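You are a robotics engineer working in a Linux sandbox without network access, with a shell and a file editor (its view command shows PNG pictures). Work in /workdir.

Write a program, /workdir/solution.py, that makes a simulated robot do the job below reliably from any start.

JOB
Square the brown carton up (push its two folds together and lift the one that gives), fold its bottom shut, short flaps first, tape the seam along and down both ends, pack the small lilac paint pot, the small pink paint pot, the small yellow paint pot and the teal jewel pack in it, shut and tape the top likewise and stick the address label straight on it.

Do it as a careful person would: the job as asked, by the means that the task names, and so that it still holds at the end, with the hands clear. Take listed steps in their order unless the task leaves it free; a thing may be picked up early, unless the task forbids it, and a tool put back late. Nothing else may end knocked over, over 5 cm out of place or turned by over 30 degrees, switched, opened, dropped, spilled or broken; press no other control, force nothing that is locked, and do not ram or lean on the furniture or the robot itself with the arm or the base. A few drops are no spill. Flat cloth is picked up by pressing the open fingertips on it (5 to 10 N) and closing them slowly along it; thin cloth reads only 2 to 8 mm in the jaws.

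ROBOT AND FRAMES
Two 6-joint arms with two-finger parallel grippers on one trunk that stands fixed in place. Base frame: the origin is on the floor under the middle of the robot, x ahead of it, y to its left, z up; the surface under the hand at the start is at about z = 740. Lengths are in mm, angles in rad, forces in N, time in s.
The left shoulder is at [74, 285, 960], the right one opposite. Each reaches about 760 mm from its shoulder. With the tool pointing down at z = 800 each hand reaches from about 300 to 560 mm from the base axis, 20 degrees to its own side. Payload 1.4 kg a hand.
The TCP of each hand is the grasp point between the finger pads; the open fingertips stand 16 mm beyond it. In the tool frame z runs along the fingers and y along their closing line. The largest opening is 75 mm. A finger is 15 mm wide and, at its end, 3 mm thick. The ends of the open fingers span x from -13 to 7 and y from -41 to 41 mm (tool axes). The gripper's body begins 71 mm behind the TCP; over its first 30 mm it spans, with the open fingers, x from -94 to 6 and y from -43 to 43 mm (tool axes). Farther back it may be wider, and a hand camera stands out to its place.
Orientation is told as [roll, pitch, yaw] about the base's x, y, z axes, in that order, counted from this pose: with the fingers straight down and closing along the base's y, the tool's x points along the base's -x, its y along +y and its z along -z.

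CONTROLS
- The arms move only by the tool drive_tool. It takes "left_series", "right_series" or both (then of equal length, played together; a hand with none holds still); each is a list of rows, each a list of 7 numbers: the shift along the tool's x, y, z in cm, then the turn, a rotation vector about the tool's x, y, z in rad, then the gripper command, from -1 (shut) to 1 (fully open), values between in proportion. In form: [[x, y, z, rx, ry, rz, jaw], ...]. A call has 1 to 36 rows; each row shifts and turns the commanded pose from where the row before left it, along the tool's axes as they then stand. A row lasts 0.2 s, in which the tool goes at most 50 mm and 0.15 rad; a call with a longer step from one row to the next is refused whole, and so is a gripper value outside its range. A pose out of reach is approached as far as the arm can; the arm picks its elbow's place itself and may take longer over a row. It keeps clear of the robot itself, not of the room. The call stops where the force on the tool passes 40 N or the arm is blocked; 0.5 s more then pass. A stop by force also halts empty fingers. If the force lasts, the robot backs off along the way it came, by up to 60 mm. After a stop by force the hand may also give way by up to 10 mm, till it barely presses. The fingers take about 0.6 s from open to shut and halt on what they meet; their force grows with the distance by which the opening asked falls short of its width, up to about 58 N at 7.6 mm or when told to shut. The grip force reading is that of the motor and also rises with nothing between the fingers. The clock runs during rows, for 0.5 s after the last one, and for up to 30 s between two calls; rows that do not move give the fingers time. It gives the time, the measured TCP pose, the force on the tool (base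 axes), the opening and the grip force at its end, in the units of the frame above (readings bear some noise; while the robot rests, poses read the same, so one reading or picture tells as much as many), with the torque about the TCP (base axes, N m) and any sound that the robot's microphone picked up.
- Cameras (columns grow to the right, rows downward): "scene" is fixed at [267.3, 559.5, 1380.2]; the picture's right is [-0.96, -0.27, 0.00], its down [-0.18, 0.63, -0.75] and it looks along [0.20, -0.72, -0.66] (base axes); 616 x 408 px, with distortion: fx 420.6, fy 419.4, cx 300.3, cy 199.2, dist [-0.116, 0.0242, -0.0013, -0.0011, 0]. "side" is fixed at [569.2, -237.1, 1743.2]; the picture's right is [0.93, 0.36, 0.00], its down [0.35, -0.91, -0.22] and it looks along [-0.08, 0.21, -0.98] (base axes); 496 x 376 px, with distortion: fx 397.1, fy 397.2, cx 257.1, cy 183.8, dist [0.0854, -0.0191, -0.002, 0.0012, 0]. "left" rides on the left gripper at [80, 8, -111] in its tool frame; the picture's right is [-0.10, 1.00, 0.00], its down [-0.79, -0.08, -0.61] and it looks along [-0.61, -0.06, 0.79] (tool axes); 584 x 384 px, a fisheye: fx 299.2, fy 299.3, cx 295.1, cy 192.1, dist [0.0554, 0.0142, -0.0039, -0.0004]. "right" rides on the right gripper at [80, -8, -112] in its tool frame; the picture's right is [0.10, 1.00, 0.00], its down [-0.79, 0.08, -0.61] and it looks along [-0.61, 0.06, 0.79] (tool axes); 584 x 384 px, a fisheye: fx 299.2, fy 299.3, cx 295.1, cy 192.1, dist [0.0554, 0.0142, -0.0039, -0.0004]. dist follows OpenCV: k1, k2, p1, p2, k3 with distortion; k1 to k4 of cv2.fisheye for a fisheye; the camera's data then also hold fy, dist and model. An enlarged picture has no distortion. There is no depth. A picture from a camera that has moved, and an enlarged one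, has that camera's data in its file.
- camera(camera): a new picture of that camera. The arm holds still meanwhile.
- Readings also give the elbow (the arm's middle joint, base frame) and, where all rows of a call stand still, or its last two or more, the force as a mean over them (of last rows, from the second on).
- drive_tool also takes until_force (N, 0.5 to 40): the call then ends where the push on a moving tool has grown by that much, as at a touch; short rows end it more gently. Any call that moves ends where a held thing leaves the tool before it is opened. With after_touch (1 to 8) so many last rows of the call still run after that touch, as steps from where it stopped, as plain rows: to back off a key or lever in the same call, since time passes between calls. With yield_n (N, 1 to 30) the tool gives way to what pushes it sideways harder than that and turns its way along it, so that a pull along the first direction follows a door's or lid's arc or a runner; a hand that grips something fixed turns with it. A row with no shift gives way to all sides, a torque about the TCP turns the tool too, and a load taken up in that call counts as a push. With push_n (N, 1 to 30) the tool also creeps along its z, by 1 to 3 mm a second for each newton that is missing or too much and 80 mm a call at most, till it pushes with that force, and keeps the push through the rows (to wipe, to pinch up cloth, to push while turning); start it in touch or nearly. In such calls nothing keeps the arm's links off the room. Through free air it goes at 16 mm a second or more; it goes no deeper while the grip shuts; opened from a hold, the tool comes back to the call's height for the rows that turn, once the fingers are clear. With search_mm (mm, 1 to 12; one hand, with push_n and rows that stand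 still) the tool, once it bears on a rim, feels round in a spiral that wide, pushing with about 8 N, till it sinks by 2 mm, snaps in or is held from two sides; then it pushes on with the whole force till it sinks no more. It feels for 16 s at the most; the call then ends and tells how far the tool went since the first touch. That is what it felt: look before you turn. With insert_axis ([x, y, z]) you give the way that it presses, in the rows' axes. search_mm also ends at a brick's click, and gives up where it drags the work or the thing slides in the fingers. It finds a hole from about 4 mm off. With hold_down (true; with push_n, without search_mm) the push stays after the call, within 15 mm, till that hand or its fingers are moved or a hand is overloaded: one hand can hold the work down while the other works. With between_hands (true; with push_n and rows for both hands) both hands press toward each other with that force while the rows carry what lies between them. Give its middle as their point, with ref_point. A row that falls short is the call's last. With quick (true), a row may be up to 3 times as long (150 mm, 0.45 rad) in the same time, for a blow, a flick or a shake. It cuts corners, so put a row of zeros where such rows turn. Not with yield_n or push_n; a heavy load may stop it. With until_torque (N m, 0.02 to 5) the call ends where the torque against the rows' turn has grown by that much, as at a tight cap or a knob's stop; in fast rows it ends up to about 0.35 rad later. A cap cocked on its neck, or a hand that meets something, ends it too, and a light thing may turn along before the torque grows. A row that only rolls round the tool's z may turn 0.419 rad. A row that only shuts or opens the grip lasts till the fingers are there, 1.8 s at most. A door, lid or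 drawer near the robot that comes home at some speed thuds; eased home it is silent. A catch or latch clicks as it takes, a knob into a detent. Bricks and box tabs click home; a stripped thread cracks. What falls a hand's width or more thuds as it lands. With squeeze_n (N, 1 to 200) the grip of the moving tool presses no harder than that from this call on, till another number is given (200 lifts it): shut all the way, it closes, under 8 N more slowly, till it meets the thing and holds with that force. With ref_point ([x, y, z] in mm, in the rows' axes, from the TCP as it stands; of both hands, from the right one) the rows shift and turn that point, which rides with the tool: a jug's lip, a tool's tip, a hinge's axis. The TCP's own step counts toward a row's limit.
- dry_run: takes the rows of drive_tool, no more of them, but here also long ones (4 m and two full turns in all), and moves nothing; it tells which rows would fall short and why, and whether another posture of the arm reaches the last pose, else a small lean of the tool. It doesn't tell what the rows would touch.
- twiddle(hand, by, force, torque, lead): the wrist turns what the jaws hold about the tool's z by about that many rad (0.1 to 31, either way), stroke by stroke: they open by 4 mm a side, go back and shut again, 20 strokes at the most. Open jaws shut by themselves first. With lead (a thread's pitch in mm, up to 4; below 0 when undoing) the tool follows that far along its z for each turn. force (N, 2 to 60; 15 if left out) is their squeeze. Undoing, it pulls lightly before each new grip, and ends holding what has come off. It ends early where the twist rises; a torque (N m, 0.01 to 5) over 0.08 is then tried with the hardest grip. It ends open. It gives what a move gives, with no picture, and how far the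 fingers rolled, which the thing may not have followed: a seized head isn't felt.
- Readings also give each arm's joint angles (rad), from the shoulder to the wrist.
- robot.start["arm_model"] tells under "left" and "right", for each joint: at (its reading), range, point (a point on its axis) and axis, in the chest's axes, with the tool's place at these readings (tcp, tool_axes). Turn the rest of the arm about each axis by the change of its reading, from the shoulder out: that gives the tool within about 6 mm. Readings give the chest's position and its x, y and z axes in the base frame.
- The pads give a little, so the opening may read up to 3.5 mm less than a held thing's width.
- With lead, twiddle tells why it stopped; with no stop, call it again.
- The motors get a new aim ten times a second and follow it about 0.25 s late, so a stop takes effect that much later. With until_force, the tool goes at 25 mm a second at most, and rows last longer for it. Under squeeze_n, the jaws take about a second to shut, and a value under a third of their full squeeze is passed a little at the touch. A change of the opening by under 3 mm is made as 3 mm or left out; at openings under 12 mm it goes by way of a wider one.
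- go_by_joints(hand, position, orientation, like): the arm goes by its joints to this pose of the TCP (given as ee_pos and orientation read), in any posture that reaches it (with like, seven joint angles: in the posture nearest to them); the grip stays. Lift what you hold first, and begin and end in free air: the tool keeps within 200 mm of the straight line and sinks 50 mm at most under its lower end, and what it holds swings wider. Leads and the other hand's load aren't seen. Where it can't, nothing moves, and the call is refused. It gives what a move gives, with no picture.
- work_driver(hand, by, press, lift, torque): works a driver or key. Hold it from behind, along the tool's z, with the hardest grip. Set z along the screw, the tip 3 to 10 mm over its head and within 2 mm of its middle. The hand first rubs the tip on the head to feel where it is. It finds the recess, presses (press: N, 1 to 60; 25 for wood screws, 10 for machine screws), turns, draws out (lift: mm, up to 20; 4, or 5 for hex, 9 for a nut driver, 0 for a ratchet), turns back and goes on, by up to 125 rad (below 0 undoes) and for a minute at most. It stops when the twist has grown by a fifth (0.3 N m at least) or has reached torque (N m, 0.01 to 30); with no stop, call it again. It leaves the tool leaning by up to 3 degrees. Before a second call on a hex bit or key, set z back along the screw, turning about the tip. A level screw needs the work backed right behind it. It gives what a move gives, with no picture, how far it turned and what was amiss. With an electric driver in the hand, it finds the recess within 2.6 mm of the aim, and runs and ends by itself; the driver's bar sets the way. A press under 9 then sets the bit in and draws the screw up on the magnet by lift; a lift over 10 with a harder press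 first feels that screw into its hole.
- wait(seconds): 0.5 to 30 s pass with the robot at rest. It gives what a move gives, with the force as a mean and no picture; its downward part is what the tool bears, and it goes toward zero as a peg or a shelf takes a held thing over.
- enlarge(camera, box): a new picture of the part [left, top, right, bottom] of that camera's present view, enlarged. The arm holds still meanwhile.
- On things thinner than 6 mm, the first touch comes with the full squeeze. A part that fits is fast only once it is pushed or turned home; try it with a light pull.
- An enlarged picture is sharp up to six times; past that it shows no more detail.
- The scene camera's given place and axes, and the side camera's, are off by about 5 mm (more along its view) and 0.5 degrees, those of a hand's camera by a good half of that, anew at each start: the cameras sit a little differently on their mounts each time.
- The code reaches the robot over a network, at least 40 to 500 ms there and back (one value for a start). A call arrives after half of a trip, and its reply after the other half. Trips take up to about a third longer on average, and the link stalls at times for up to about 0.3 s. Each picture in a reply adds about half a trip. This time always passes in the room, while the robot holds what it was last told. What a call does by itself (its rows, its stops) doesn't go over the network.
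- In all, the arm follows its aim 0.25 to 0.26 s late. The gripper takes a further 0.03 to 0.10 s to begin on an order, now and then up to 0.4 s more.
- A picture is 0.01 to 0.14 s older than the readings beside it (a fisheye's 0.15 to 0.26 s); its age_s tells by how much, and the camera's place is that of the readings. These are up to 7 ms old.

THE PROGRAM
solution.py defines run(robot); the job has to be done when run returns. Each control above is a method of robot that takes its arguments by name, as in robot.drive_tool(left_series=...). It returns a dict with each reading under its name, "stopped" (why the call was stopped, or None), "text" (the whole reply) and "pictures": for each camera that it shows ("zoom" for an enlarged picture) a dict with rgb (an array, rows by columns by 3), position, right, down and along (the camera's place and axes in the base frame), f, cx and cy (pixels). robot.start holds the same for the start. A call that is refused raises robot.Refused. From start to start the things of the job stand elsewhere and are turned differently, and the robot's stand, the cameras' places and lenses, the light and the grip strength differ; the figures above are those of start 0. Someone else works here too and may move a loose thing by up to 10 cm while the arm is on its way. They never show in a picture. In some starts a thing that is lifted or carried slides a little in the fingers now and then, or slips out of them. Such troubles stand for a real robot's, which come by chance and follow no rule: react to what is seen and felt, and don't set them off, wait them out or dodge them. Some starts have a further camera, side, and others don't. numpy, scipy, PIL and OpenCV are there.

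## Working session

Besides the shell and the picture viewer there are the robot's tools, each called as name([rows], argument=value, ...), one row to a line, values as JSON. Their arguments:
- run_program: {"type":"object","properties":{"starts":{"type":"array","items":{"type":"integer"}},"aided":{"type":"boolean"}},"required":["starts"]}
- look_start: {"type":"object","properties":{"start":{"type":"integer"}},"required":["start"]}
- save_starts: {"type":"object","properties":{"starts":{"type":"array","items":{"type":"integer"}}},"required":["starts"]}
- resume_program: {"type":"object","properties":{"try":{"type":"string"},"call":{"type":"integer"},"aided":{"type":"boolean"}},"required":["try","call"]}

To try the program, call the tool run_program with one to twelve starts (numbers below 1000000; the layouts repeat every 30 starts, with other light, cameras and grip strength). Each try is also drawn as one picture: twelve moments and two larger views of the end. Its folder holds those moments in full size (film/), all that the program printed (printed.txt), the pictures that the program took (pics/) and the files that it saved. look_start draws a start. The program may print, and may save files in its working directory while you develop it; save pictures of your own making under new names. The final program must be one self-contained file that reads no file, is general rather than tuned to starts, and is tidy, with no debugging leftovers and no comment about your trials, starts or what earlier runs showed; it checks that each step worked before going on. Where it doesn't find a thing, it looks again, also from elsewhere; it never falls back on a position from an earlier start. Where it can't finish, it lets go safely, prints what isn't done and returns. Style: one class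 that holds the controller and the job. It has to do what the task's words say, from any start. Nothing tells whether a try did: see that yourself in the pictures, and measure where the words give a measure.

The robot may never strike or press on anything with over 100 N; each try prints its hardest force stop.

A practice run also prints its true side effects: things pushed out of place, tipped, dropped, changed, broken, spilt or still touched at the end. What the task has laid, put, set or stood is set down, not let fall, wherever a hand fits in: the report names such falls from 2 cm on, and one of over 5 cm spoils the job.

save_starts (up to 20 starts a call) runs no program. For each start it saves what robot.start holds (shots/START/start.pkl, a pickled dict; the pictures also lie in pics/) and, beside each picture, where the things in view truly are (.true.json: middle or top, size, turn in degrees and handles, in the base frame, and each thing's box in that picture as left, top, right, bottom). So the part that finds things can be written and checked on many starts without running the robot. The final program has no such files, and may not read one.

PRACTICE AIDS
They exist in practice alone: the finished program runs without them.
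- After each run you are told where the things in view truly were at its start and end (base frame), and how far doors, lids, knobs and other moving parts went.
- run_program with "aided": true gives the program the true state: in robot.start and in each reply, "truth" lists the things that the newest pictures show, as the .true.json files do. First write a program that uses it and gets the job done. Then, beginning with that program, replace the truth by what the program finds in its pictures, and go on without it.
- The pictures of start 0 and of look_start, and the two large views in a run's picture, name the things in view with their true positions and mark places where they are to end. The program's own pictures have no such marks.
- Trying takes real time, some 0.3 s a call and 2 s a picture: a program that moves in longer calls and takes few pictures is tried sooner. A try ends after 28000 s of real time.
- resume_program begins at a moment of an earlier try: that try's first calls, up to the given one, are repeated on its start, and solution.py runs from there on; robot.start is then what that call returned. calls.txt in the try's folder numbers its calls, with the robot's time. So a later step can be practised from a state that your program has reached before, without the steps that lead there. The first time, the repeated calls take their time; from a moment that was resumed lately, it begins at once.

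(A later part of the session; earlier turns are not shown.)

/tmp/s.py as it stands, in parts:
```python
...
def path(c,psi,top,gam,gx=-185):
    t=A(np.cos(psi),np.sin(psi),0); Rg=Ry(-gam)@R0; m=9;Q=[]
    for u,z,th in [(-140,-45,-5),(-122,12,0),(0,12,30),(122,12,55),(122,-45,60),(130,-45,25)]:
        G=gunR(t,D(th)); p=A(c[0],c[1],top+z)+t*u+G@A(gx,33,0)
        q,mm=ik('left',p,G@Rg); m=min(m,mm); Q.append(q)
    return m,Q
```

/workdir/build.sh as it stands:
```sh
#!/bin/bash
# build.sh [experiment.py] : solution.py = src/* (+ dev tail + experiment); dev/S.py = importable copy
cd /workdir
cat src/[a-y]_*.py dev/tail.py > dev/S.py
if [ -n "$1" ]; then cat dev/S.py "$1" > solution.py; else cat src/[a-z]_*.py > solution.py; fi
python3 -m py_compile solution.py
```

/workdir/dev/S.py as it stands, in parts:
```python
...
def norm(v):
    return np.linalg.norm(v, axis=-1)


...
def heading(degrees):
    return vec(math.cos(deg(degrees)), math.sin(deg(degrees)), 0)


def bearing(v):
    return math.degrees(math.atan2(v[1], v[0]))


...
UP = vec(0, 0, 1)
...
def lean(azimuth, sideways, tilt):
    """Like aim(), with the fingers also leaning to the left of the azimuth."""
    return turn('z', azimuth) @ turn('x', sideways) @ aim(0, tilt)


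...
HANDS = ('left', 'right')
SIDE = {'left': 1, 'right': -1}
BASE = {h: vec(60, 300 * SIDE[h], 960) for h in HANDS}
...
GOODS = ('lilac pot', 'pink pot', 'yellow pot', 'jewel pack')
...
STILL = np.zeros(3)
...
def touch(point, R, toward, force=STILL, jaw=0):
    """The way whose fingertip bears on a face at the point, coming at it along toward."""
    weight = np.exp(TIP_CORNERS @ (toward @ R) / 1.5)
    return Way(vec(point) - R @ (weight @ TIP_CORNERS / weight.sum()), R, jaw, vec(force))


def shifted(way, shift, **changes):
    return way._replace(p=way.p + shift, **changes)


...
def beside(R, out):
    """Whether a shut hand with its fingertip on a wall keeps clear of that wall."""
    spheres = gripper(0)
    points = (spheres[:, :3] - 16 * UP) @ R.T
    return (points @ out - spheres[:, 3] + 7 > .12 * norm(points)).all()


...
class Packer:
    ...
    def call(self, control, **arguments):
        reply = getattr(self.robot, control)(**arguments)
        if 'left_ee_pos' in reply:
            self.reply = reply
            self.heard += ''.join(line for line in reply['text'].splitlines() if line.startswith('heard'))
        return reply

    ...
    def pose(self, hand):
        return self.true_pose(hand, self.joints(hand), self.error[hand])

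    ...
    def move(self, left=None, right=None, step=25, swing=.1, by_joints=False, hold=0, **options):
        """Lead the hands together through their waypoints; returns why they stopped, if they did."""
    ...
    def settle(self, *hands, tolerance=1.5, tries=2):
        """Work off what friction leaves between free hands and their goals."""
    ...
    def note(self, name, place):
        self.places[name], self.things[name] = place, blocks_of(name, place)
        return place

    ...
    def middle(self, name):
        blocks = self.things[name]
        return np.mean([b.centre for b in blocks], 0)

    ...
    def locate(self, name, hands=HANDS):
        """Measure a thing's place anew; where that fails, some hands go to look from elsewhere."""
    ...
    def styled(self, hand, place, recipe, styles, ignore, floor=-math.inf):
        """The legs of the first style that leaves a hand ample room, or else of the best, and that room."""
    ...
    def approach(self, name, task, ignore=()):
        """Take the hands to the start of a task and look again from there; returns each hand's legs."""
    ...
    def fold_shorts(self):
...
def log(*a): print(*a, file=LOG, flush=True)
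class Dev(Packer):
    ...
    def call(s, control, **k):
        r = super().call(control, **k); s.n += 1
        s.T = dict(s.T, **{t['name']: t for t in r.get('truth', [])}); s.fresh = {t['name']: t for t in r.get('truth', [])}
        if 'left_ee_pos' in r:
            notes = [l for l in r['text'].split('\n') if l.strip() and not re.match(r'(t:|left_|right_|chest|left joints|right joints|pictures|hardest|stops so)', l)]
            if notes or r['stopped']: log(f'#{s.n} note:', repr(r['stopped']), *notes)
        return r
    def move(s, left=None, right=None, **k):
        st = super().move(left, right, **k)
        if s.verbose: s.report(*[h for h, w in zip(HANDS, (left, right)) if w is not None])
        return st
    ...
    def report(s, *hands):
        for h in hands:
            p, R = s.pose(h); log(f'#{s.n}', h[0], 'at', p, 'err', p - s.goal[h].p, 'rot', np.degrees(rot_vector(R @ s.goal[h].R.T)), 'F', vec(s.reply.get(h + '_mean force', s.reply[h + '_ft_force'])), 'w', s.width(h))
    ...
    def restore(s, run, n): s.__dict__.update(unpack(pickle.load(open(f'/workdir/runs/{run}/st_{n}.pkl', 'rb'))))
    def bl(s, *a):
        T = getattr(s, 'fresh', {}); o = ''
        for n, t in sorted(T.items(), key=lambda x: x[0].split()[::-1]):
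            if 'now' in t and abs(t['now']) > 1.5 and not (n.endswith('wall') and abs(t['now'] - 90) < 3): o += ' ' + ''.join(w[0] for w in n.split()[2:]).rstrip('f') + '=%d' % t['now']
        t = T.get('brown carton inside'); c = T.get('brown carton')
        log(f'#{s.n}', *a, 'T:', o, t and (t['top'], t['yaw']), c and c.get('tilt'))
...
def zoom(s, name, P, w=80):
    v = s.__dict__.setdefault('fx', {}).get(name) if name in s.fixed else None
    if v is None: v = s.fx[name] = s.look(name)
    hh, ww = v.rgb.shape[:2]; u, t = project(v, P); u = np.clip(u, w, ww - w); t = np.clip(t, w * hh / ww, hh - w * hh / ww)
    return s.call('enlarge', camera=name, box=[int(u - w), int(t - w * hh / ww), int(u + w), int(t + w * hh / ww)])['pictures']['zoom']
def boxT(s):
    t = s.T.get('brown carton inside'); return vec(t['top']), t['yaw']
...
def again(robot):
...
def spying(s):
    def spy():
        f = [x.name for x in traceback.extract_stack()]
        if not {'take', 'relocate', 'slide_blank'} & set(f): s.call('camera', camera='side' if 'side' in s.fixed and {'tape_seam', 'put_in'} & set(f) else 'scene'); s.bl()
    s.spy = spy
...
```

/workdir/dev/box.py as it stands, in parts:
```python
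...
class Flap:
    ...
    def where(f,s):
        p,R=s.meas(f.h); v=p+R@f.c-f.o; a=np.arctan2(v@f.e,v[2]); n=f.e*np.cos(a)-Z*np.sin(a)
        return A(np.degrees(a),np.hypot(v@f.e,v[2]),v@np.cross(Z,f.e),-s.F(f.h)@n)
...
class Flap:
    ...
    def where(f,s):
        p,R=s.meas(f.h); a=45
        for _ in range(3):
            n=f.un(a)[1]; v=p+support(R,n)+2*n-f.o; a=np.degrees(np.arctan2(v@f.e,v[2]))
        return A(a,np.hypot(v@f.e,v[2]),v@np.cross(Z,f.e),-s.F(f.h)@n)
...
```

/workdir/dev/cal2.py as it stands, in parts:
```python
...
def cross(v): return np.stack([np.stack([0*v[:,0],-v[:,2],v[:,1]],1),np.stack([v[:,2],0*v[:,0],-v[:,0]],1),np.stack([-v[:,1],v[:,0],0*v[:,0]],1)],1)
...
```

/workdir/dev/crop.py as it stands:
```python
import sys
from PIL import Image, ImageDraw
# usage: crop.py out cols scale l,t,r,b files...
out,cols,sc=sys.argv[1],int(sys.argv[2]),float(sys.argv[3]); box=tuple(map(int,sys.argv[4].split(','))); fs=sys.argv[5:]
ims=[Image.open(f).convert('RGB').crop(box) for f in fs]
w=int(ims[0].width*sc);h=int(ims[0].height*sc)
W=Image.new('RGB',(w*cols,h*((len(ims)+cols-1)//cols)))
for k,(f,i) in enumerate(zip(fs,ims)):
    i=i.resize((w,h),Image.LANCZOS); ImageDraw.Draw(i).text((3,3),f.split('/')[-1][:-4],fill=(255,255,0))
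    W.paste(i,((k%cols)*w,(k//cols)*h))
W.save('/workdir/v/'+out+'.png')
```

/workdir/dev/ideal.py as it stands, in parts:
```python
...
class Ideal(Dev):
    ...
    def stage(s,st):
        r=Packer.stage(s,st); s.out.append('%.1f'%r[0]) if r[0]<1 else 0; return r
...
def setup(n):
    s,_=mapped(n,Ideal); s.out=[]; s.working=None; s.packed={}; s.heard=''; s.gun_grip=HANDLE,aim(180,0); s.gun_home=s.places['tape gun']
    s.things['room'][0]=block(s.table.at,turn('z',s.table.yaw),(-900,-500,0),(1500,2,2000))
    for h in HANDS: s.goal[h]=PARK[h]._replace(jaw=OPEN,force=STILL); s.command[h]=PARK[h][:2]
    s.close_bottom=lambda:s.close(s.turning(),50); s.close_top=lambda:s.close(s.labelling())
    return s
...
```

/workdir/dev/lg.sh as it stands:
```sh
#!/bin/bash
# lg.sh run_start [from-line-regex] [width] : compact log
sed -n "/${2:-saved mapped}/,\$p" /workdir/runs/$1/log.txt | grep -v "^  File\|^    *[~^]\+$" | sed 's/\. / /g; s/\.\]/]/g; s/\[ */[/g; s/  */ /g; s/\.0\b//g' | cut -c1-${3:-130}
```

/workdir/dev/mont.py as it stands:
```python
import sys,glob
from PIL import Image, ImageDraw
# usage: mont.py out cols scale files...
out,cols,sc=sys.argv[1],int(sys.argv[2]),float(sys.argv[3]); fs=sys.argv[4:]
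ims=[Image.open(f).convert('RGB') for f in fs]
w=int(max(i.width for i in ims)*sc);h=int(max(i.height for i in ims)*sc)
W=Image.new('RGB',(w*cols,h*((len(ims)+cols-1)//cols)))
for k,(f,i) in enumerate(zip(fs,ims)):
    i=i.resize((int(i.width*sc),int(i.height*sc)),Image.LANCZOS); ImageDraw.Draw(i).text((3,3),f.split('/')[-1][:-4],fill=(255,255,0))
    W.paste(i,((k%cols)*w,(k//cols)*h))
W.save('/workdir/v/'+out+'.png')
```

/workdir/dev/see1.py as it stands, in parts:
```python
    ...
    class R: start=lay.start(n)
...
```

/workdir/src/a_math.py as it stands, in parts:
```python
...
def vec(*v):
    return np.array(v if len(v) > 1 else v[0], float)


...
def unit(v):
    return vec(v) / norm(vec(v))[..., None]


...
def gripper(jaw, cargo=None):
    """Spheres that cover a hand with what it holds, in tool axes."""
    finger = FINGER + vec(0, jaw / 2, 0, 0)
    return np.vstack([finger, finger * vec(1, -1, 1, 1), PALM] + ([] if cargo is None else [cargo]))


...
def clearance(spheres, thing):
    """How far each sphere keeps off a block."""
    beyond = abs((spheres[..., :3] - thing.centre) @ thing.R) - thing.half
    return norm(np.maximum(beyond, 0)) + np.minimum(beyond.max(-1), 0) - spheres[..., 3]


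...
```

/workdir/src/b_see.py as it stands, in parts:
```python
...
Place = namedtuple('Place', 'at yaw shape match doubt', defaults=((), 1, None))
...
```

```bash
cd /workdir && cat runs/073_start24/log.txt | sed 's/\. / /g; s/\.\]/]/g; s/\[ */[/g; s/  */ /g; s/rot [^F]*//' | cut -c1-100; dev/lg.sh 072_start5 "saved erect" 110 | grep -v "leg [14]" | uniq -f1 | sed -n 1,42p
```

```text
#131 leg 1 l err [-1 0 -2] F [2 -0 -1] w0 r err [-1 1 -3] F [2 -1 -0] w0 
#134 l at [384.3 151.7 983 ] err [0.9 -2.4 2.7] F [3.7 1.8 0.6] w 0.0
#134 r at [407.8 -108.9 984.6] err [1.2 3.2 4.3] F [4.1 -0.5 1.4] w 0.0
#134 T: bw=97 lw=82 rw=82 ([398.0, 28.0, 911.0], -86.0) 90
#136 l at [386.4 146.9 984.6] err [2.6 -2.1 4.3] F [4.2 3.7 0.9] w 0.0
#136 r at [405.7 -104.2 984.6] err [-0.5 2.9 4.3] F [4.4 -1.6 1.8] w 0.0
#136 T: lb=4 rb=5 bw=97 lw=82 rw=82 ([398.0, 28.0, 911.0], -86.0) 90
#138 l at [385.8 138.9 980.4] err [1.1 0.4 1.2] F [2.6 4.5 1.7] w 0.0
#138 r at [401.8 -96.1 979.9] err [-3.4 0.5 0.7] F [4.9 -3.8 2 ] w 0.0
#138 T: lb=12 rb=12 bw=97 lw=82 rw=82 ([398.0, 28.0, 911.0], -86.0) 90
#140 l at [385.5 127.9 976.9] err [-0.1 -0.1 -1 ] F [-2.6 5.7 1.8] w 0.0
#140 r at [400.5 -85.1 979.4] err [-3.9 0.9 1.5] F [3.8 -5.2 3.5] w 0.0
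#140 T: lb=22 rb=22 bw=97 lw=82 rw=82 ([398.0, 28.0, 911.0], -85.0) 90
#142 l at [385.8 116.5 972 ] err [-1 1.6 -1.8] F [-0.7 6.2 4.6] w 0.0
#142 r at [400.5 -74.2 974.4] err [-2.7 -1.3 0.7] F [1.5 -5 3.8] w 0.0
#142 T: bb=-1 fb=-2 lb=34 rb=32 bw=97 lw=82 rw=82 ([398.0, 28.0, 911.0], -85.0) 90
#144 l at [386 107.5 965.8] err [-1.9 5.9 -3.7] F [-0.5 6.4 5.2] w 0.0
#144 r at [400.3 -64.6 967.1] err [-1.8 -4.9 -2.5] F [0.9 -6 6.3] w 0.0
#144 T: bb=-3 fb=-3 lb=45 rb=44 bw=96 lw=83 rw=83 ([398.0, 27.0, 911.0], -86.0) 90
== saved erect at call 210 t 467
#210 t467 > fold_shorts
#210 t467 >> choose_station carton (400 20 90°) 0 70
 station (400 20 90°) 14
#210 t467 >> bring (400 20 90°)
#216 saw carton (499 43 88°) [917 82 -1 -1 -1 -1] m0.81 err [1.3 15.2] -0.5°
#216 T: bw=81 lw=98 rw=98 ([498, 28, 911], -91) 90
#220 leg 2 l err [-5 -13 -3] F [5 3 -1] w0 r err [-2 9 -4] F [-2 -2 1] w0 
#221 T: bw=61 lw=118 rw=118 ([485, 1, 911], -116) 90
#222 leg 3 l err [-7 -12 -1] F [5 3 -1] w0 r err [-7 8 -1] F [5 0 -2] w0 
#223 T: bw=63 lw=117 rw=117 ([430, -12, 911], -110) 90
#225 T: bw=81 lw=98 rw=98 ([438, 5, 911], -107) 90
#229 saw carton (446 23 73°) [917 83 0 3 -1 -5] m0.72 err [7.6 18 ] 0.1°
#229 T: bw=81 lw=98 rw=98 ([438, 5, 911], -107) 90
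#229 t495 >> choose_station carton (400 20 90°) 0 110
 station (400 20 90°) 14
#229 t495 >> bring (400 20 90°)
#235 saw carton (443 20 73°) [917 83 -1 -2 -2 -1] m0.83 err [4.9 15.1] 0.1°
#235 T: bw=81 lw=98 rw=98 ([438, 5, 911], -107) 90
#239 leg 2 l err [-7 -13 -1] F [6 2 -1] w0 r err [6 12 13] F [-3 -4 1] w0 
#240 T: bw=67 lw=112 rw=112 ([382, -2, 912], -129) 90
#241 leg 3 l err [-5 -15 6] F [4 2 -2] w0 r err [-3 12 8] F [-4 1 2] w0 
#242 T: bw=67 lw=112 rw=112 ([345, -19, 911], -119) 90
#244 T: bw=81 lw=98 rw=98 ([352, 3, 911], -115) 90
#248 saw carton (361 17 66°) [917 82 1 1 -2 -1] m0.72 err [9.2 14.2] 0.6°
#248 T: bw=81 lw=98 rw=98 ([352, 3, 911], -115) 90
#248 t524 >> choose_station carton (400 20 90°) 0 160
 station (400 20 90°) 14
#248 t524 >> bring (400 20 90°)
#254 saw carton (359 17 65°) [917 82 -0 -1 -2 2] m0.80 err [6.6 13.6] -0.2°
#254 T: bw=81 lw=98 rw=98 ([352, 3, 911], -115) 90
#258 leg 2 l err [-9 -12 -2] F [4 1 -2] w0 r err [17 11 18] F [-3 -2 2] w0 
#259 T: rb=1 bw=74 lw=105 rw=105 ([301, 10, 912], -136) 90
#260 leg 3 l err [-8 -17 4] F [4 1 -2] w0 r err [2 12 11] F [-5 1 1] w0 
#261 T: bw=76 lw=103 rw=103 ([338, -10, 911], -113) 90
#263 T: bw=81 lw=98 rw=98 ([339, -1, 911], -112) 90
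#273 saw carton (343 13 68°) [917 82 -1 -1 0 -0] m0.85 err [4.2 14.2] -0.1°
#273 T: bw=81 lw=98 rw=98 ([339, -1, 911], -112) 90
#273 t570 >> choose_station carton (400 20 90°) 0 250
 station (343 13 68°) 4
#279 saw carton (345 13 68°) [917 81 -1 -1 -1 1] m0.76 err [6.1 13.8] -0.1°
#279 T: bw=81 lw=98 rw=98 ([339, -1, 911], -112) 90
```

```bash
cd /workdir && cat > dev/at.py <<'E'
"""at.py run out cols scale l,t,r,b call... : pictures taken by these calls"""
import sys,re,os,subprocess
run=sys.argv[1]; calls=[l.split() for l in open(f'/workdir/runs/{run}/calls.txt') if l[0].isdigit()]
pics=sorted((f for f in os.listdir(f'/workdir/runs/{run}/pics') if f.endswith('png') and not f.startswith('000')),key=lambda f:int(f.split('_')[0]))
shots=[int(c[0]) for c in calls if c[3] in('camera','enlarge')][-len(pics):]; m=dict(zip(shots,pics))
fs=[f'/workdir/runs/{run}/pics/'+m[int(c)] for c in sys.argv[6:]]
subprocess.run(['python3','/workdir/dev/crop.py',*sys.argv[2:6],*fs])
E
python3 dev/at.py 072_start5 b 3 1.5 170,60,450,290 218 221 237 240 256 259; grep -n "^#21[78]\|^#23[67]\|^#25[56]" runs/072_start5/log.txt | cut -c1-120
```

```text
125:#217   leg 1 l err [-5. -1. -2.] F [3. 1. 1.] w0 r err [-6. -2.  2.] F [0. 0. 2.] w0 
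126:#218 T:  bw=81 lw=98 rw=98 ([498.0, 28.0, 911.0], -91.0) 90
140:#236   leg 1 l err [-6. -1. -5.] F [5. 0. 0.] w0 r err [-5. -2. -2.] F [-2. -2.  2.] w0 
141:#237 T:  bw=81 lw=98 rw=98 ([438.0, 5.0, 911.0], -107.0) 90
155:#255   leg 1 l err [-7.  0. -4.] F [ 4.  1. -2.] w0 r err [-10.  -5.  -7.] F [-3. -2.  1.] w0 
156:#256 T:  bw=81 lw=98 rw=98 ([352.0, 3.0, 911.0], -115.0) 90
```

View /workdir/v/b.png

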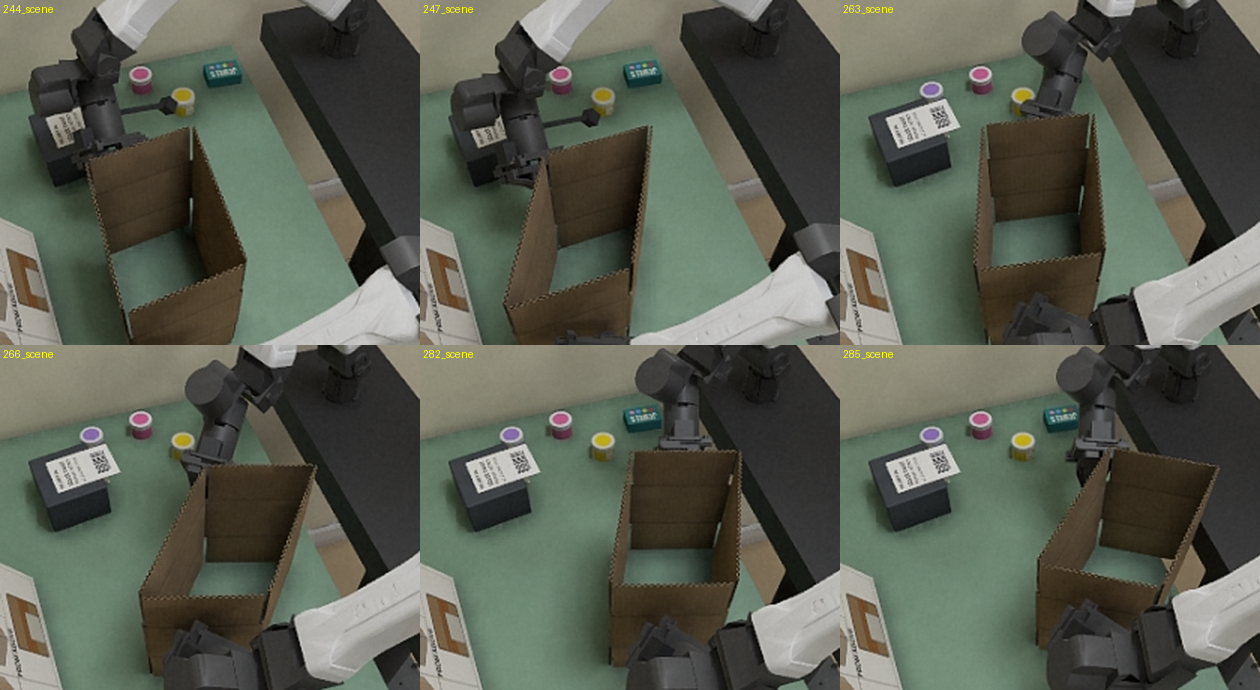

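```bash
cd /workdir && cat > x/e4.py <<'E'

def run(robot):
    s=again(robot); spying(s); f0=Dev.follow
    def follow(plan,leg,hands=HANDS,**k):
        if leg==2 and len(plan['left'][2])==9:
            s.report(*HANDS)
            s.move(**{h:plan[h][2][:2] for h in HANDS},step=8); s.call('camera',camera='side'); s.report(*HANDS); s.bl()
            zoom(s,'side',s.middle('carton')+60*UP,70)
            s.call('wait',seconds=2); s.call('camera',camera='side'); s.bl()
            s.move(**{h:plan[h][2][2:4] for h in HANDS},step=8); s.call('camera',camera='side'); s.report(*HANDS); s.bl()
            zoom(s,'side',s.middle('carton')+60*UP,70)
            raise SystemExit
        return f0(s,plan,leg,hands,**k)
    s.follow=follow
    try: s.fold_shorts()
    except SystemExit: pass
E
./build.sh x/e4.py
```

```text
(no output)
```

resume_program(try="072_start24", call=128, aided=true)

```text
start 24: the program ran to its end; ended at 310 s after 37 calls; force stops 0; side effects: class carton left bottom is still touched; class carton right bottom is still touched; picture: runs/074_start24/film.png
truly, at the start (base frame, mm): brown carton middle [411.0, 33.0, 742.0], turned -72.0 degrees; small lilac paint pot middle [312.0, -321.0, 759.0], turned 157.0 degrees; brown carton inside top [368.0, 19.0, 818.0], turned -72.0 degrees; small pink paint pot middle [469.0, -315.0, 759.0], turned -79.0 degrees; small yellow paint pot middle [297.0, -185.0, 759.0], turned -104.0 degrees; teal jewel pack middle [377.0, -411.0, 753.0], turned 26.0 degrees; address label middle [601.0, -312.0, 815.0], turned -96.0 degrees; brown carton left bottom flap middle [319.0, 39.0, 748.0], turned to 0.0 degrees (shut 90.0, open 0.0); brown carton front bottom flap middle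 [326.0, 5.0, 742.0], turned to 0.0 degrees (shut 90.0, open 0.0); brown carton left wall middle [400.0, 66.0, 748.0], turned to 2.0 degrees (shut 90.0, open 0.0); brown carton back bottom flap middle [374.0, -138.0, 751.0], turned to 0.0 degrees (shut 90.0, open 0.0); brown carton right bottom flap middle [388.0, -170.0, 744.0], turned to -0.0 degrees (shut 90.0, open 0.0); brown carton back wall middle [458.0, -110.0, 751.0], turned to 178.0 degrees (shut 90.0, open 0.0); brown carton left top flap middle [480.0, 93.0, 748.0], turned to 0.0 degrees (shut 90.0, open 0.0); brown carton front top flap middle [495.0, 61.0, 742.0], turned to 0.0 degrees (shut 90.0, open 0.0); label feeder middle [627.0, -314.0, 777.0], turned -96.0 degrees
truly, at the end (base frame, mm): brown carton middle [321.0, 18.0, 866.0], turned -87.0 degrees; small lilac paint pot middle [312.0, -321.0, 759.0], turned 157.0 degrees; brown carton inside top [397.0, 22.0, 911.0], turned -87.0 degrees; small pink paint pot middle [469.0, -315.0, 759.0], turned -79.0 degrees; small yellow paint pot middle [297.0, -185.0, 759.0], turned -104.0 degrees; teal jewel pack middle [377.0, -411.0, 753.0], turned 26.0 degrees; address label middle [601.0, -312.0, 815.0], turned -96.0 degrees; brown carton left bottom flap middle [392.0, 93.0, 920.0], turned to 79.1 degrees (shut 90.0, open 0.0); brown carton right bottom flap middle [404.0, -55.0, 920.0], turned to 79.7 degrees (shut 90.0, open 0.0); brown carton left wall middle [391.0, 131.0, 866.0], turned to 87.2 degrees (shut 90.0, open 0.0); brown carton right wall middle [404.0, -93.0, 866.0], turned to 87.2 degrees (shut 90.0, open 0.0); brown carton back bottom flap middle [476.0, 20.0, 955.0], turned to -1.8 degrees (shut 90.0, open 0.0); brown carton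 front bottom flap middle [320.0, 18.0, 955.0], turned to -1.6 degrees (shut 90.0, open 0.0); brown carton back wall middle [475.0, 20.0, 866.0], turned to 92.8 degrees (shut 90.0, open 0.0); brown carton left top flap middle [391.0, 130.0, 782.0], turned to 0.8 degrees (shut 90.0, open 0.0); brown carton right top flap middle [404.0, -93.0, 782.0], turned to 0.1 degrees (shut 90.0, open 0.0)
truly, parts that move: brown carton left bottom flap turns from 90 (shut) to 0 (open) degrees: 0 at the start, -1.1 to 79.1 on the way, 79.1 at the end; brown carton front bottom flap turns from 90 (shut) to 0 (open) degrees: 0 at the start, -1.6 to 0.8 on the way, -1.6 at the end; brown carton left wall turns from 90 (shut) to 0 (open) degrees: 2 at the start, 2 to 135 on the way, 87.2 at the end; brown carton back bottom flap turns from 90 (shut) to 0 (open) degrees: 0 at the start, -1.8 to 0.3 on the way, -1.8 at the end; brown carton right bottom flap turns from 90 (shut) to 0 (open) degrees: -0 at the start, -0 to 79.7 on the way, 79.7 at the end; brown carton back wall turns from 90 (shut) to 0 (open) degrees: 178 at the start, 45 to 178 on the way, 92.8 at the end; brown carton left top flap turns from 90 (shut) to 0 (open) degrees: 0 at the start, 0 to 8.2 on the way, 0.8 at the end; brown carton front top flap turns from 90 (shut) to 0 (open) degrees: 0 at the start, 0 to 0.6 on the way, 0.5 at the end
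```

```bash
cd /workdir/v && export OMP_NUM_THREADS=1 OPENBLAS_NUM_THREADS=1 && cat > t1.py <<'E'
import sys; sys.path.insert(0,'../dev')
from ideal import *
s=setup(5); s.restore('072_start5',210)
for pl in (Place(vec(499,43,0),88,(917,82,0,0,0,0)),Place(vec(443,20,0),73,(917,82,0,0,0,0)),Place(vec(359,17,0),65,(917,82,0,0,0,0))):
    s.note('carton',pl); share,end,task=s.stage(Place(vec(400,20,0),90))
    for h in HANDS:
        legs,v=s.styled(h,pl,*task[h],('carton','table',*HANDS,*GOODS)); w=legs[2][0]; sp=gripper(0); P=w.p+sp[:,:3]@w.R.T
        d=np.min([clearance(np.c_[P,sp[:,3]],b) for b in s.things['carton']],0); back=sp[:,2]<-25; k=np.argmin(np.where(back,d,99))
        n=unit(-w.force); print(h,'share',round(share,2),'normal in tool',(n@w.R).round(2),'palm gap %.0f at'%d[k],sp[k].round(),'tipgap %.0f'%d[~back].min())
E
python3 t1.py; grep -n "^FINGER\b\|^PALM" -A5 ../src/a_math.py; grep -n "def standing_carton" -B14 -A22 ../src/b_see.py | cut -c1-150
```

```text
left share 1.0 normal in tool [ 0.2  0.6 -0.8] palm gap 10 at [-41. -24. -37.   1.] tipgap -11
right share 1.0 normal in tool [ 0.3 -0.5 -0.8] palm gap 6 at [-83.  34. -74.  12.] tipgap -11
left share 1.0 normal in tool [ 0.1  0.8 -0.6] palm gap -1 at [-83. -34. -74.  12.] tipgap -11
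right share 1.0 normal in tool [ 0.5 -0.3 -0.8] palm gap -2 at [-94.   2. -49.   1.] tipgap -11
left share 1.0 normal in tool [ 0.1  0.8 -0.6] palm gap -1 at [-83. -34. -74.  12.] tipgap -11
right share 1.0 normal in tool [ 0.5  0.1 -0.9] palm gap -1 at [-94.  -2. -49.   1.] tipgap -11
148:FINGER = np.vstack([beads(1, (6, 1.5, 15), (6, 8, -10), (6, 29, -50), (-50, 29, -50), (-3, 1.5, 15)),
149-                    beads(1, (-3, 1.5, 15), (-50, 1.5, -35), (-94, 1.5, -49), (-94, 14, -55))])
150:PALM = np.vstack([beads(12, (-5, 34, -74), (-83, 34, -74), (-83, -34, -74), (-5, -34, -74), (-5, 34, -74)),
151-                  beads(15, (-80, 0, -74), (-80, 0, -102)), beads(30, (-46, 0, -100), (-46, 0, -175), gap=30),
152-                  beads(6, (0, 0, -122), (70, 0, -122), gap=10), beads(16, (86, -6, -123), (86, 6, -123))])
153-
154-
155-def gripper(jaw, cargo=None):
185-def walls(opening):
186-    """For each wall of the carton's cross-section, a long one first: its ends and its outward normal."""
187-    along, across = vec(LENGTH, 0, 0), WIDTH * heading(180 - opening)
188-    corners = -along / 2 + vec([0 * along, along, along + across, across])
189-    return [(a, b, np.cross(unit(b - a), UP)) for a, b in zip(corners, np.roll(corners, -1, 0))]
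190-
191-
192-def lying_carton(opening):
193-    """x runs from the middle of the wall that it lies on toward the fold that stays down."""
194-    depth = (HEIGHT / 2 + FLAP) * UP
195-    faces = vec([vec([a - depth, b - depth, b + depth, a + depth]) + out * BOARD for a, b, out in walls(opening)])
196-    return [('brown', faces[..., [0, 2, 1]] + UP * (TABLE + BOARD + .8))]
197-
198-
199:def standing_carton(rim, opening, *flaps):
200-    """The flaps at the upper end, in the order: right, far, left, near, as seen along x."""
201-    faces = []
202-    for k, ((a, b, out), angle) in enumerate(zip(walls(opening), flaps)):
203-        hinge, slot = UP * (rim - 4 * (k % 2)), unit(b - a) * 2
204-        tip = hinge + FLAP * (UP * math.cos(deg(angle)) - out * math.sin(deg(angle)))
205-        faces += [vec([a + UP * TABLE, b + UP * TABLE, b + hinge, a + hinge]) + out * BOARD,
206-                  vec([a + slot + hinge, b - slot + hinge, b - slot + tip, a + slot + tip]) + out * BOARD * .7]
207-    return [('brown', vec(faces) - WIDTH / 2 * heading(180 - opening))]
208-
209-
210-def lying_blocks(opening):
211-    shift, rise = WIDTH * heading(180 - opening)[:2]
212-    return [((min(shift, 0) - 114, -127, TABLE), (max(shift, 0) + 114, 127, TABLE + 9 + rise))]
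213-
214-
215-def standing_blocks(rim, opening, *flaps):
216-    shear, long, short = abs(heading(opening)[0]) * WIDTH / 2, heading(min(flaps[::2])), heading(min(flaps[1::2]))
217-    x, y = 114 + shear + FLAP * max(0, -short[1]), 79 + FLAP * max(0, -long[1])
218-    return [((-x, -y, TABLE), (x, y, rim + 2 + FLAP * max(0, long[0], short[0])))]
219-
220-
221-# For each kind of thing: its pattern, the yaws to try, its model, how far its yaw and shape may be off from one
```

```bash
cd /workdir && cat > x/e4.py <<'E'

def run(robot):
    s=again(robot); s.verbose=None
    share,end,task=s.stage(Place(vec(400,20,0),90)); plan=s.approach('carton',task)
    s.follow(plan,1,step=15); s.settle(*HANDS,tries=1)
    def st(tag):
        s.call('camera',camera='side'); s.bl(tag,*[f'{h[0]} {(s.pose(h)[0]-plan[h][2][0].p).round()} F{vec(s.reply[h+"_ft_force"]).round()}' for h in HANDS])
    for f in (0,.25,.5,.75,1):
        s.move(**{h:plan[h][2][0]._replace(force=plan[h][2][0].force*f) for h in HANDS},step=4,hold=1); st(f)
        if f in (.25,1): zoom(s,'side',s.middle('carton'),70)
    s.call('wait',seconds=3); st('wait')
E
./build.sh x/e4.py
```

```text
(no output)
```

resume_program(try="072_start5", call=210, aided=true)

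```text
start 5: the program ran to its end; ended at 503 s after 23 calls; force stops 0; side effects: class carton right is still touched; class carton left is still touched; picture: runs/075_start5/film.png
truly, at the start (base frame, mm): brown carton middle [497.0, 46.0, 742.0], turned -98.0 degrees; small lilac paint pot middle [520.0, -411.0, 759.0], turned -120.0 degrees; brown carton inside top [453.0, 53.0, 818.0], turned -98.0 degrees; small pink paint pot middle [468.0, -244.0, 759.0], turned -13.0 degrees; small yellow paint pot middle [339.0, -269.0, 759.0], turned -89.0 degrees; teal jewel pack middle [257.0, -114.0, 753.0], turned 6.0 degrees; address label middle [554.0, -297.0, 815.0], turned -83.0 degrees; brown carton front bottom flap middle [409.0, 59.0, 742.0], turned to 0.0 degrees (shut 90.0, open 0.0); brown carton left bottom flap middle [418.0, 93.0, 748.0], turned to 0.0 degrees (shut 90.0, open 0.0); brown carton back bottom flap middle [387.0, -89.0, 751.0], turned to 0.0 degrees (shut 90.0, open 0.0); brown carton left wall middle [502.0, 81.0, 748.0], turned to 2.0 degrees (shut 90.0, open 0.0); brown carton back wall middle [475.0, -102.0, 751.0], turned to 178.0 degrees (shut 90.0, open 0.0); label feeder middle [580.0, -294.0, 777.0], turned -83.0 degrees; brown carton back top flap middle [563.0, -115.0, 751.0], turned to 0.0 degrees (shut 90.0, open 0.0); brown carton left top flap middle [586.0, 69.0, 748.0], turned to 0.0 degrees (shut 90.0, open 0.0); brown carton front top flap middle [585.0, 34.0, 742.0], turned to 0.0 degrees (shut 90.0, open 0.0)
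truly, at the end (base frame, mm): brown carton middle [413.0, 34.0, 866.0], turned -115.0 degrees; small lilac paint pot middle [520.0, -411.0, 759.0], turned -120.0 degrees; brown carton inside top [482.0, 2.0, 911.0], turned -115.0 degrees; small pink paint pot middle [418.0, -424.0, 759.0], turned -38.0 degrees; small yellow paint pot middle [355.0, -342.0, 759.0], turned -103.0 degrees; teal jewel pack middle [254.0, -400.0, 753.0], turned -4.0 degrees; address label middle [554.0, -297.0, 815.0], turned -83.0 degrees; brown carton left wall middle [535.0, 139.0, 866.0], turned to 118.4 degrees (shut 90.0, open 0.0); brown carton right wall middle [443.0, -64.0, 866.0], turned to 118.4 degrees (shut 90.0, open 0.0); brown carton left top flap middle [535.0, 139.0, 782.0], turned to 0.9 degrees (shut 90.0, open 0.0); brown carton right top flap middle [443.0, -64.0, 782.0], turned to -0.0 degrees (shut 90.0, open 0.0); brown carton left bottom flap middle [535.0, 139.0, 951.0], turned to -0.0 degrees (shut 90.0, open 0.0); brown carton right bottom flap middle [443.0, -64.0, 951.0], turned to -0.0 degrees (shut 90.0, open 0.0); brown carton back wall middle [566.0, 42.0, 866.0], turned to 61.6 degrees (shut 90.0, open 0.0); brown carton back top flap middle [566.0, 41.0, 778.0], turned to -1.0 degrees (shut 90.0, open 0.0); brown carton front top flap middle [413.0, 34.0, 778.0], turned to 1.2 degrees (shut 90.0, open 0.0)
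truly, parts that move: brown carton front bottom flap turns from 90 (shut) to 0 (open) degrees: 0 at the start, 0 to 0 on the way, 0 at the end; brown carton left bottom flap turns from 90 (shut) to 0 (open) degrees: 0 at the start, 0 to 0 on the way, -0 at the end; brown carton back bottom flap turns from 90 (shut) to 0 (open) degrees: 0 at the start, 0 to 0 on the way, 0 at the end; brown carton left wall turns from 90 (shut) to 0 (open) degrees: 2 at the start, 2 to 135 on the way, 118.4 at the end; brown carton back wall turns from 90 (shut) to 0 (open) degrees: 178 at the start, 45 to 178 on the way, 61.6 at the end; brown carton back top flap turns from 90 (shut) to 0 (open) degrees: 0 at the start, -1.6 to 0 on the way, -1 at the end; brown carton left top flap turns from 90 (shut) to 0 (open) degrees: 0 at the start, 0 to 9.1 on the way, 0.9 at the end; brown carton front top flap turns from 90 (shut) to 0 (open) degrees: 0 at the start, 0 to 2.2 on the way, 1.2 at the end
```

```bash
cd /workdir && R=$(ls -d runs/*_start5 | tail -1); cat $R/log.txt | sed 's/\. / /g; s/\.\]/]/g; s/\[ */[/g; s/  */ /g; s/\.0\b//g' | cut -c1-130; python3 dev/mont.py b 2 1 $R/pics/*zoom.png
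```

```text
resumed /workdir/runs/072_start5/log.txt 210
#216 saw carton (500 44 89°) [917 82 -1 -1 -1 -1] m0.83 err [1.6 15.6] -0.4°
#216 T: bw=81 lw=98 rw=98 ([498, 28, 911], -91) 90
#220 0 l [-1 0 -7] F[7 2 -1] r [-2 -4 -7] F[-4 -1 1] T: bw=82 lw=97 rw=97 ([498, 29, 911], -92) 90
#222 0.25 l [-1 0 -8] F[1 2 -1] r [-0 -4 -8] F[-2 -3 1] T: bw=82 lw=97 rw=97 ([498, 29, 911], -92) 90
#226 0.5 l [-1 -0 -7] F[2 3 -2] r [-0 -3 -8] F[-2 -4 1] T: bw=82 lw=97 rw=97 ([497, 29, 911], -96) 90
#228 0.75 l [-1 -0 -7] F[3 4 -1] r [-1 -1 -8] F[-6 -4 0] T: bw=69 lw=110 rw=110 ([480, 12, 911], -108) 90
#230 1 l [-5 -12 -4] F[1 2 -1] r [-1 8 -6] F[-1 -2 1] T: bw=62 lw=117 rw=117 ([482, 2, 911], -115) 90
#233 wait l [-4 -13 -4] F[0 2 -1] r [-1 9 -6] F[0 -2 0] T: bw=61 lw=118 rw=118 ([482, 2, 911], -115) 90
```

View /workdir/v/b.png

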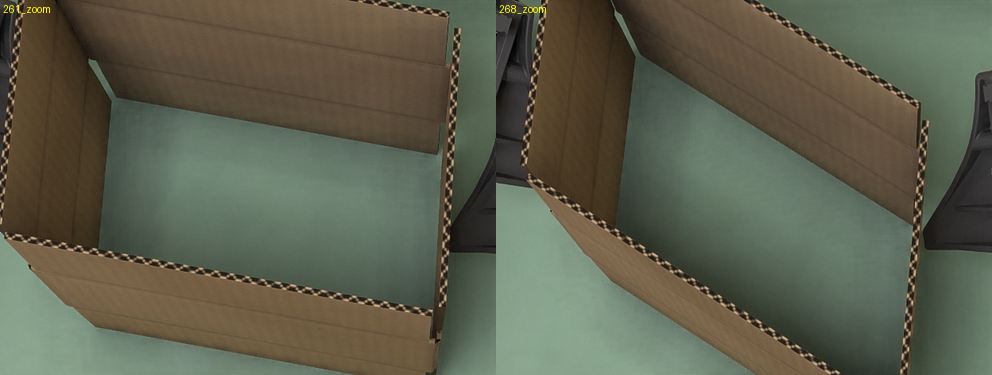

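```bash
cd /workdir && cat > x/e4.py <<'E'

def run(robot):
    s=again(robot); s.verbose=None
    def pick(h,out,want):
        pl=s.places['carton']; ahead=bearing(pl.at-BASE[h])-pl.yaw
        c=[lean(a,sw,t) for a in range(-180,180,10) for sw in range(-70,71,10) for t in range(-20,86,5)]
        c=[R for R in c if beside(R,out)]; c.sort(key=lambda R:norm(abs(out@R)*(np.sign((out@R)[0]),1,1)-want)); return c[:150]
    for k,want in enumerate([vec(.2,.6,.77),vec(0,.1,1),vec(.55,0,.83),vec(-.3,.1,.95)]):
        e=45*(-1)**k
        def rec(h,R):
            out=vec(0,SIDE[h],0); w=touch(out*78.5+vec(e*SIDE[h],0,880),R,-out,-6*out)
            return [shifted(w,45*out,force=STILL)],[shifted(w,10*out,force=STILL)],[w],[shifted(w,0*out,force=STILL),shifted(w,55*out,force=STILL)]
        try: plan=s.approach('carton',{h:(rec,[(R,) for R in pick(h,vec(0,SIDE[h],0),want)]) for h in HANDS})
        except Trouble as x: log(x); continue
        s.follow(plan,1,step=15); s.settle(*HANDS,tries=1); s.follow(plan,2,step=4,hold=2)
        for t in (0,4):
            if t: s.call('wait',seconds=t)
            s.call('camera',camera='side'); T=s.T['brown carton front bottom flap']; c,yaw=boxT(s); n=heading(yaw-90); d=unit((s.pose('left')[0]+16*s.pose('left')[1][:,2]-s.pose('right')[0]-16*s.pose('right')[1][:,2])*(1,1,0))
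            log(k,t,'yaw',yaw,'tan %.2f'%(abs(np.cross(n,d)[2]/(n@d))),'normals',*[str((SIDE[h]*n@s.pose(h)[1]*10).round()) for h in HANDS],'F',*['%.0f'%(vec(s.reply[h+'_ft_force'])@n) for h in HANDS],'brown carton inside' in s.fresh)
        s.follow(plan,3,step=12); s.locate('carton')
E
./build.sh x/e4.py
```

```text
(no output)
```

resume_program(try="072_start5", call=334, aided=true)

```text
start 5: the program ran to its end; ended at 781 s after 51 calls; force stops 0; side effects: none; picture: runs/076_start5/film.png
truly, at the start (base frame, mm): brown carton middle [497.0, 46.0, 742.0], turned -98.0 degrees; small lilac paint pot middle [520.0, -411.0, 759.0], turned -120.0 degrees; brown carton inside top [453.0, 53.0, 818.0], turned -98.0 degrees; small pink paint pot middle [468.0, -244.0, 759.0], turned -13.0 degrees; small yellow paint pot middle [339.0, -269.0, 759.0], turned -89.0 degrees; teal jewel pack middle [257.0, -114.0, 753.0], turned 6.0 degrees; address label middle [554.0, -297.0, 815.0], turned -83.0 degrees; brown carton front bottom flap middle [409.0, 59.0, 742.0], turned to 0.0 degrees (shut 90.0, open 0.0); brown carton left bottom flap middle [418.0, 93.0, 748.0], turned to 0.0 degrees (shut 90.0, open 0.0); brown carton back bottom flap middle [387.0, -89.0, 751.0], turned to 0.0 degrees (shut 90.0, open 0.0); brown carton left wall middle [502.0, 81.0, 748.0], turned to 2.0 degrees (shut 90.0, open 0.0); brown carton back wall middle [475.0, -102.0, 751.0], turned to 178.0 degrees (shut 90.0, open 0.0); label feeder middle [580.0, -294.0, 777.0], turned -83.0 degrees; brown carton back top flap middle [563.0, -115.0, 751.0], turned to 0.0 degrees (shut 90.0, open 0.0); brown carton left top flap middle [586.0, 69.0, 748.0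], turned to 0.0 degrees (shut 90.0, open 0.0); brown carton front top flap middle [585.0, 34.0, 742.0], turned to 0.0 degrees (shut 90.0, open 0.0)
truly, at the end (base frame, mm): brown carton middle [431.0, 76.0, 866.0], turned 138.0 degrees; small lilac paint pot middle [520.0, -411.0, 759.0], turned -120.0 degrees; brown carton inside top [380.0, 19.0, 911.0], turned 138.0 degrees; small pink paint pot middle [418.0, -424.0, 759.0], turned -38.0 degrees; small yellow paint pot middle [355.0, -342.0, 759.0], turned -103.0 degrees; teal jewel pack middle [254.0, -400.0, 753.0], turned -4.0 degrees; address label middle [554.0, -297.0, 815.0], turned -83.0 degrees; brown carton back wall middle [324.0, -34.0, 866.0], turned to 92.6 degrees (shut 90.0, open 0.0); brown carton front bottom flap middle [411.0, 54.0, 941.0], turned to 50.9 degrees (shut 90.0, open 0.0); brown carton back bottom flap middle [343.0, -13.0, 943.0], turned to 48.4 degrees (shut 90.0, open 0.0); brown carton front top flap middle [431.0, 76.0, 778.0], turned to -0.3 degrees (shut 90.0, open 0.0); brown carton back top flap middle [324.0, -33.0, 778.0], turned to 0.9 degrees (shut 90.0, open 0.0); brown carton left bottom flap middle [433.0, -27.0, 912.0], turned to 91.3 degrees (shut 90.0, open 0.0); brown carton right bottom flap middle [321.0, 70.0, 908.0], turned to 97.8 degrees (shut 90.0, open 0.0); brown carton left wall middle [460.0, -54.0, 866.0], turned to 87.4 degrees (shut 90.0, open 0.0); brown carton right wall middle [294.0, 96.0, 866.0], turned to 87.4 degrees (shut 90.0, open 0.0)
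truly, parts that move: brown carton front bottom flap turns from 90 (shut) to 0 (open) degrees: 0 at the start, -1.5 to 90.8 on the way, 50.9 at the end; brown carton left bottom flap turns from 90 (shut) to 0 (open) degrees: 0 at the start, 0 to 158.8 on the way, 91.3 at the end; brown carton back bottom flap turns from 90 (shut) to 0 (open) degrees: 0 at the start, -1.5 to 87.1 on the way, 48.4 at the end; brown carton left wall turns from 90 (shut) to 0 (open) degrees: 2 at the start, 2 to 118.7 on the way, 87.4 at the end; brown carton back wall turns from 90 (shut) to 0 (open) degrees: 178 at the start, 61.3 to 178 on the way, 92.6 at the end; brown carton back top flap turns from 90 (shut) to 0 (open) degrees: 0 at the start, -1 to 7.9 on the way, 0.9 at the end; brown carton left top flap turns from 90 (shut) to 0 (open) degrees: 0 at the start, 0 to 0.9 on the way, 0.9 at the end; brown carton front top flap turns from 90 (shut) to 0 (open) degrees: 0 at the start, -3.9 to 1.4 on the way, -0.3 at the end
```

```bash
cd /workdir && R=$(ls -d runs/*_start5 | tail -1); cat $R/log.txt | grep -v "T:" | sed 's/\. / /g; s/\.\]/]/g; s/\[ */[/g; s/  */ /g; s/\.0\b//g' | cut -c1-130
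```

```text
resumed /workdir/runs/072_start5/log.txt 334
#340 saw carton (405 15 21°) [917 90 46 91 49 90] m0.94 err [0.7 3.6] -0°
0 0 yaw 164 tan 0.02 normals [-2 9 -4] [5 -0 -9] F 3 -1 True
0 4 yaw 164 tan 0.04 normals [-2 9 -4] [5 -0 -9] F 3 -1 True
#351 saw carton (383 23 -15°) [917 88 46 91 49 89] m0.84 err [4.7 5.5] 0.6°
#357 saw carton (381 22 -16°) [917 89 45 91 49 90] m0.91 err [2.9 4.4] -0.3°
1 0 yaw 174 tan 0.50 normals [1 2 -10] [-2 -2 -10] F 5 -5 True
1 4 yaw 175 tan 0.50 normals [1 2 -10] [-2 -2 -10] F 5 -5 True
#368 saw carton (387 23 -7°) [917 92 45 91 50 89] m0.82 err [1.8 5.6] -0.6°
#374 saw carton (384 21 -6°) [917 92 46 91 49 86] m0.86 err [-0.7 4.1] -0.2°
2 0 yaw 138 tan 0.00 normals [3 6 -8] [1 5 -9] F 6 -6 True
2 4 yaw 138 tan 0.02 normals [3 6 -8] [1 5 -8] F 6 -5 True
#385 saw carton (384 26 -42°) [917 92 45 89 50 83] m0.69 err [4.3 6.8] -0.3°
the left hand cannot get at the carton
```

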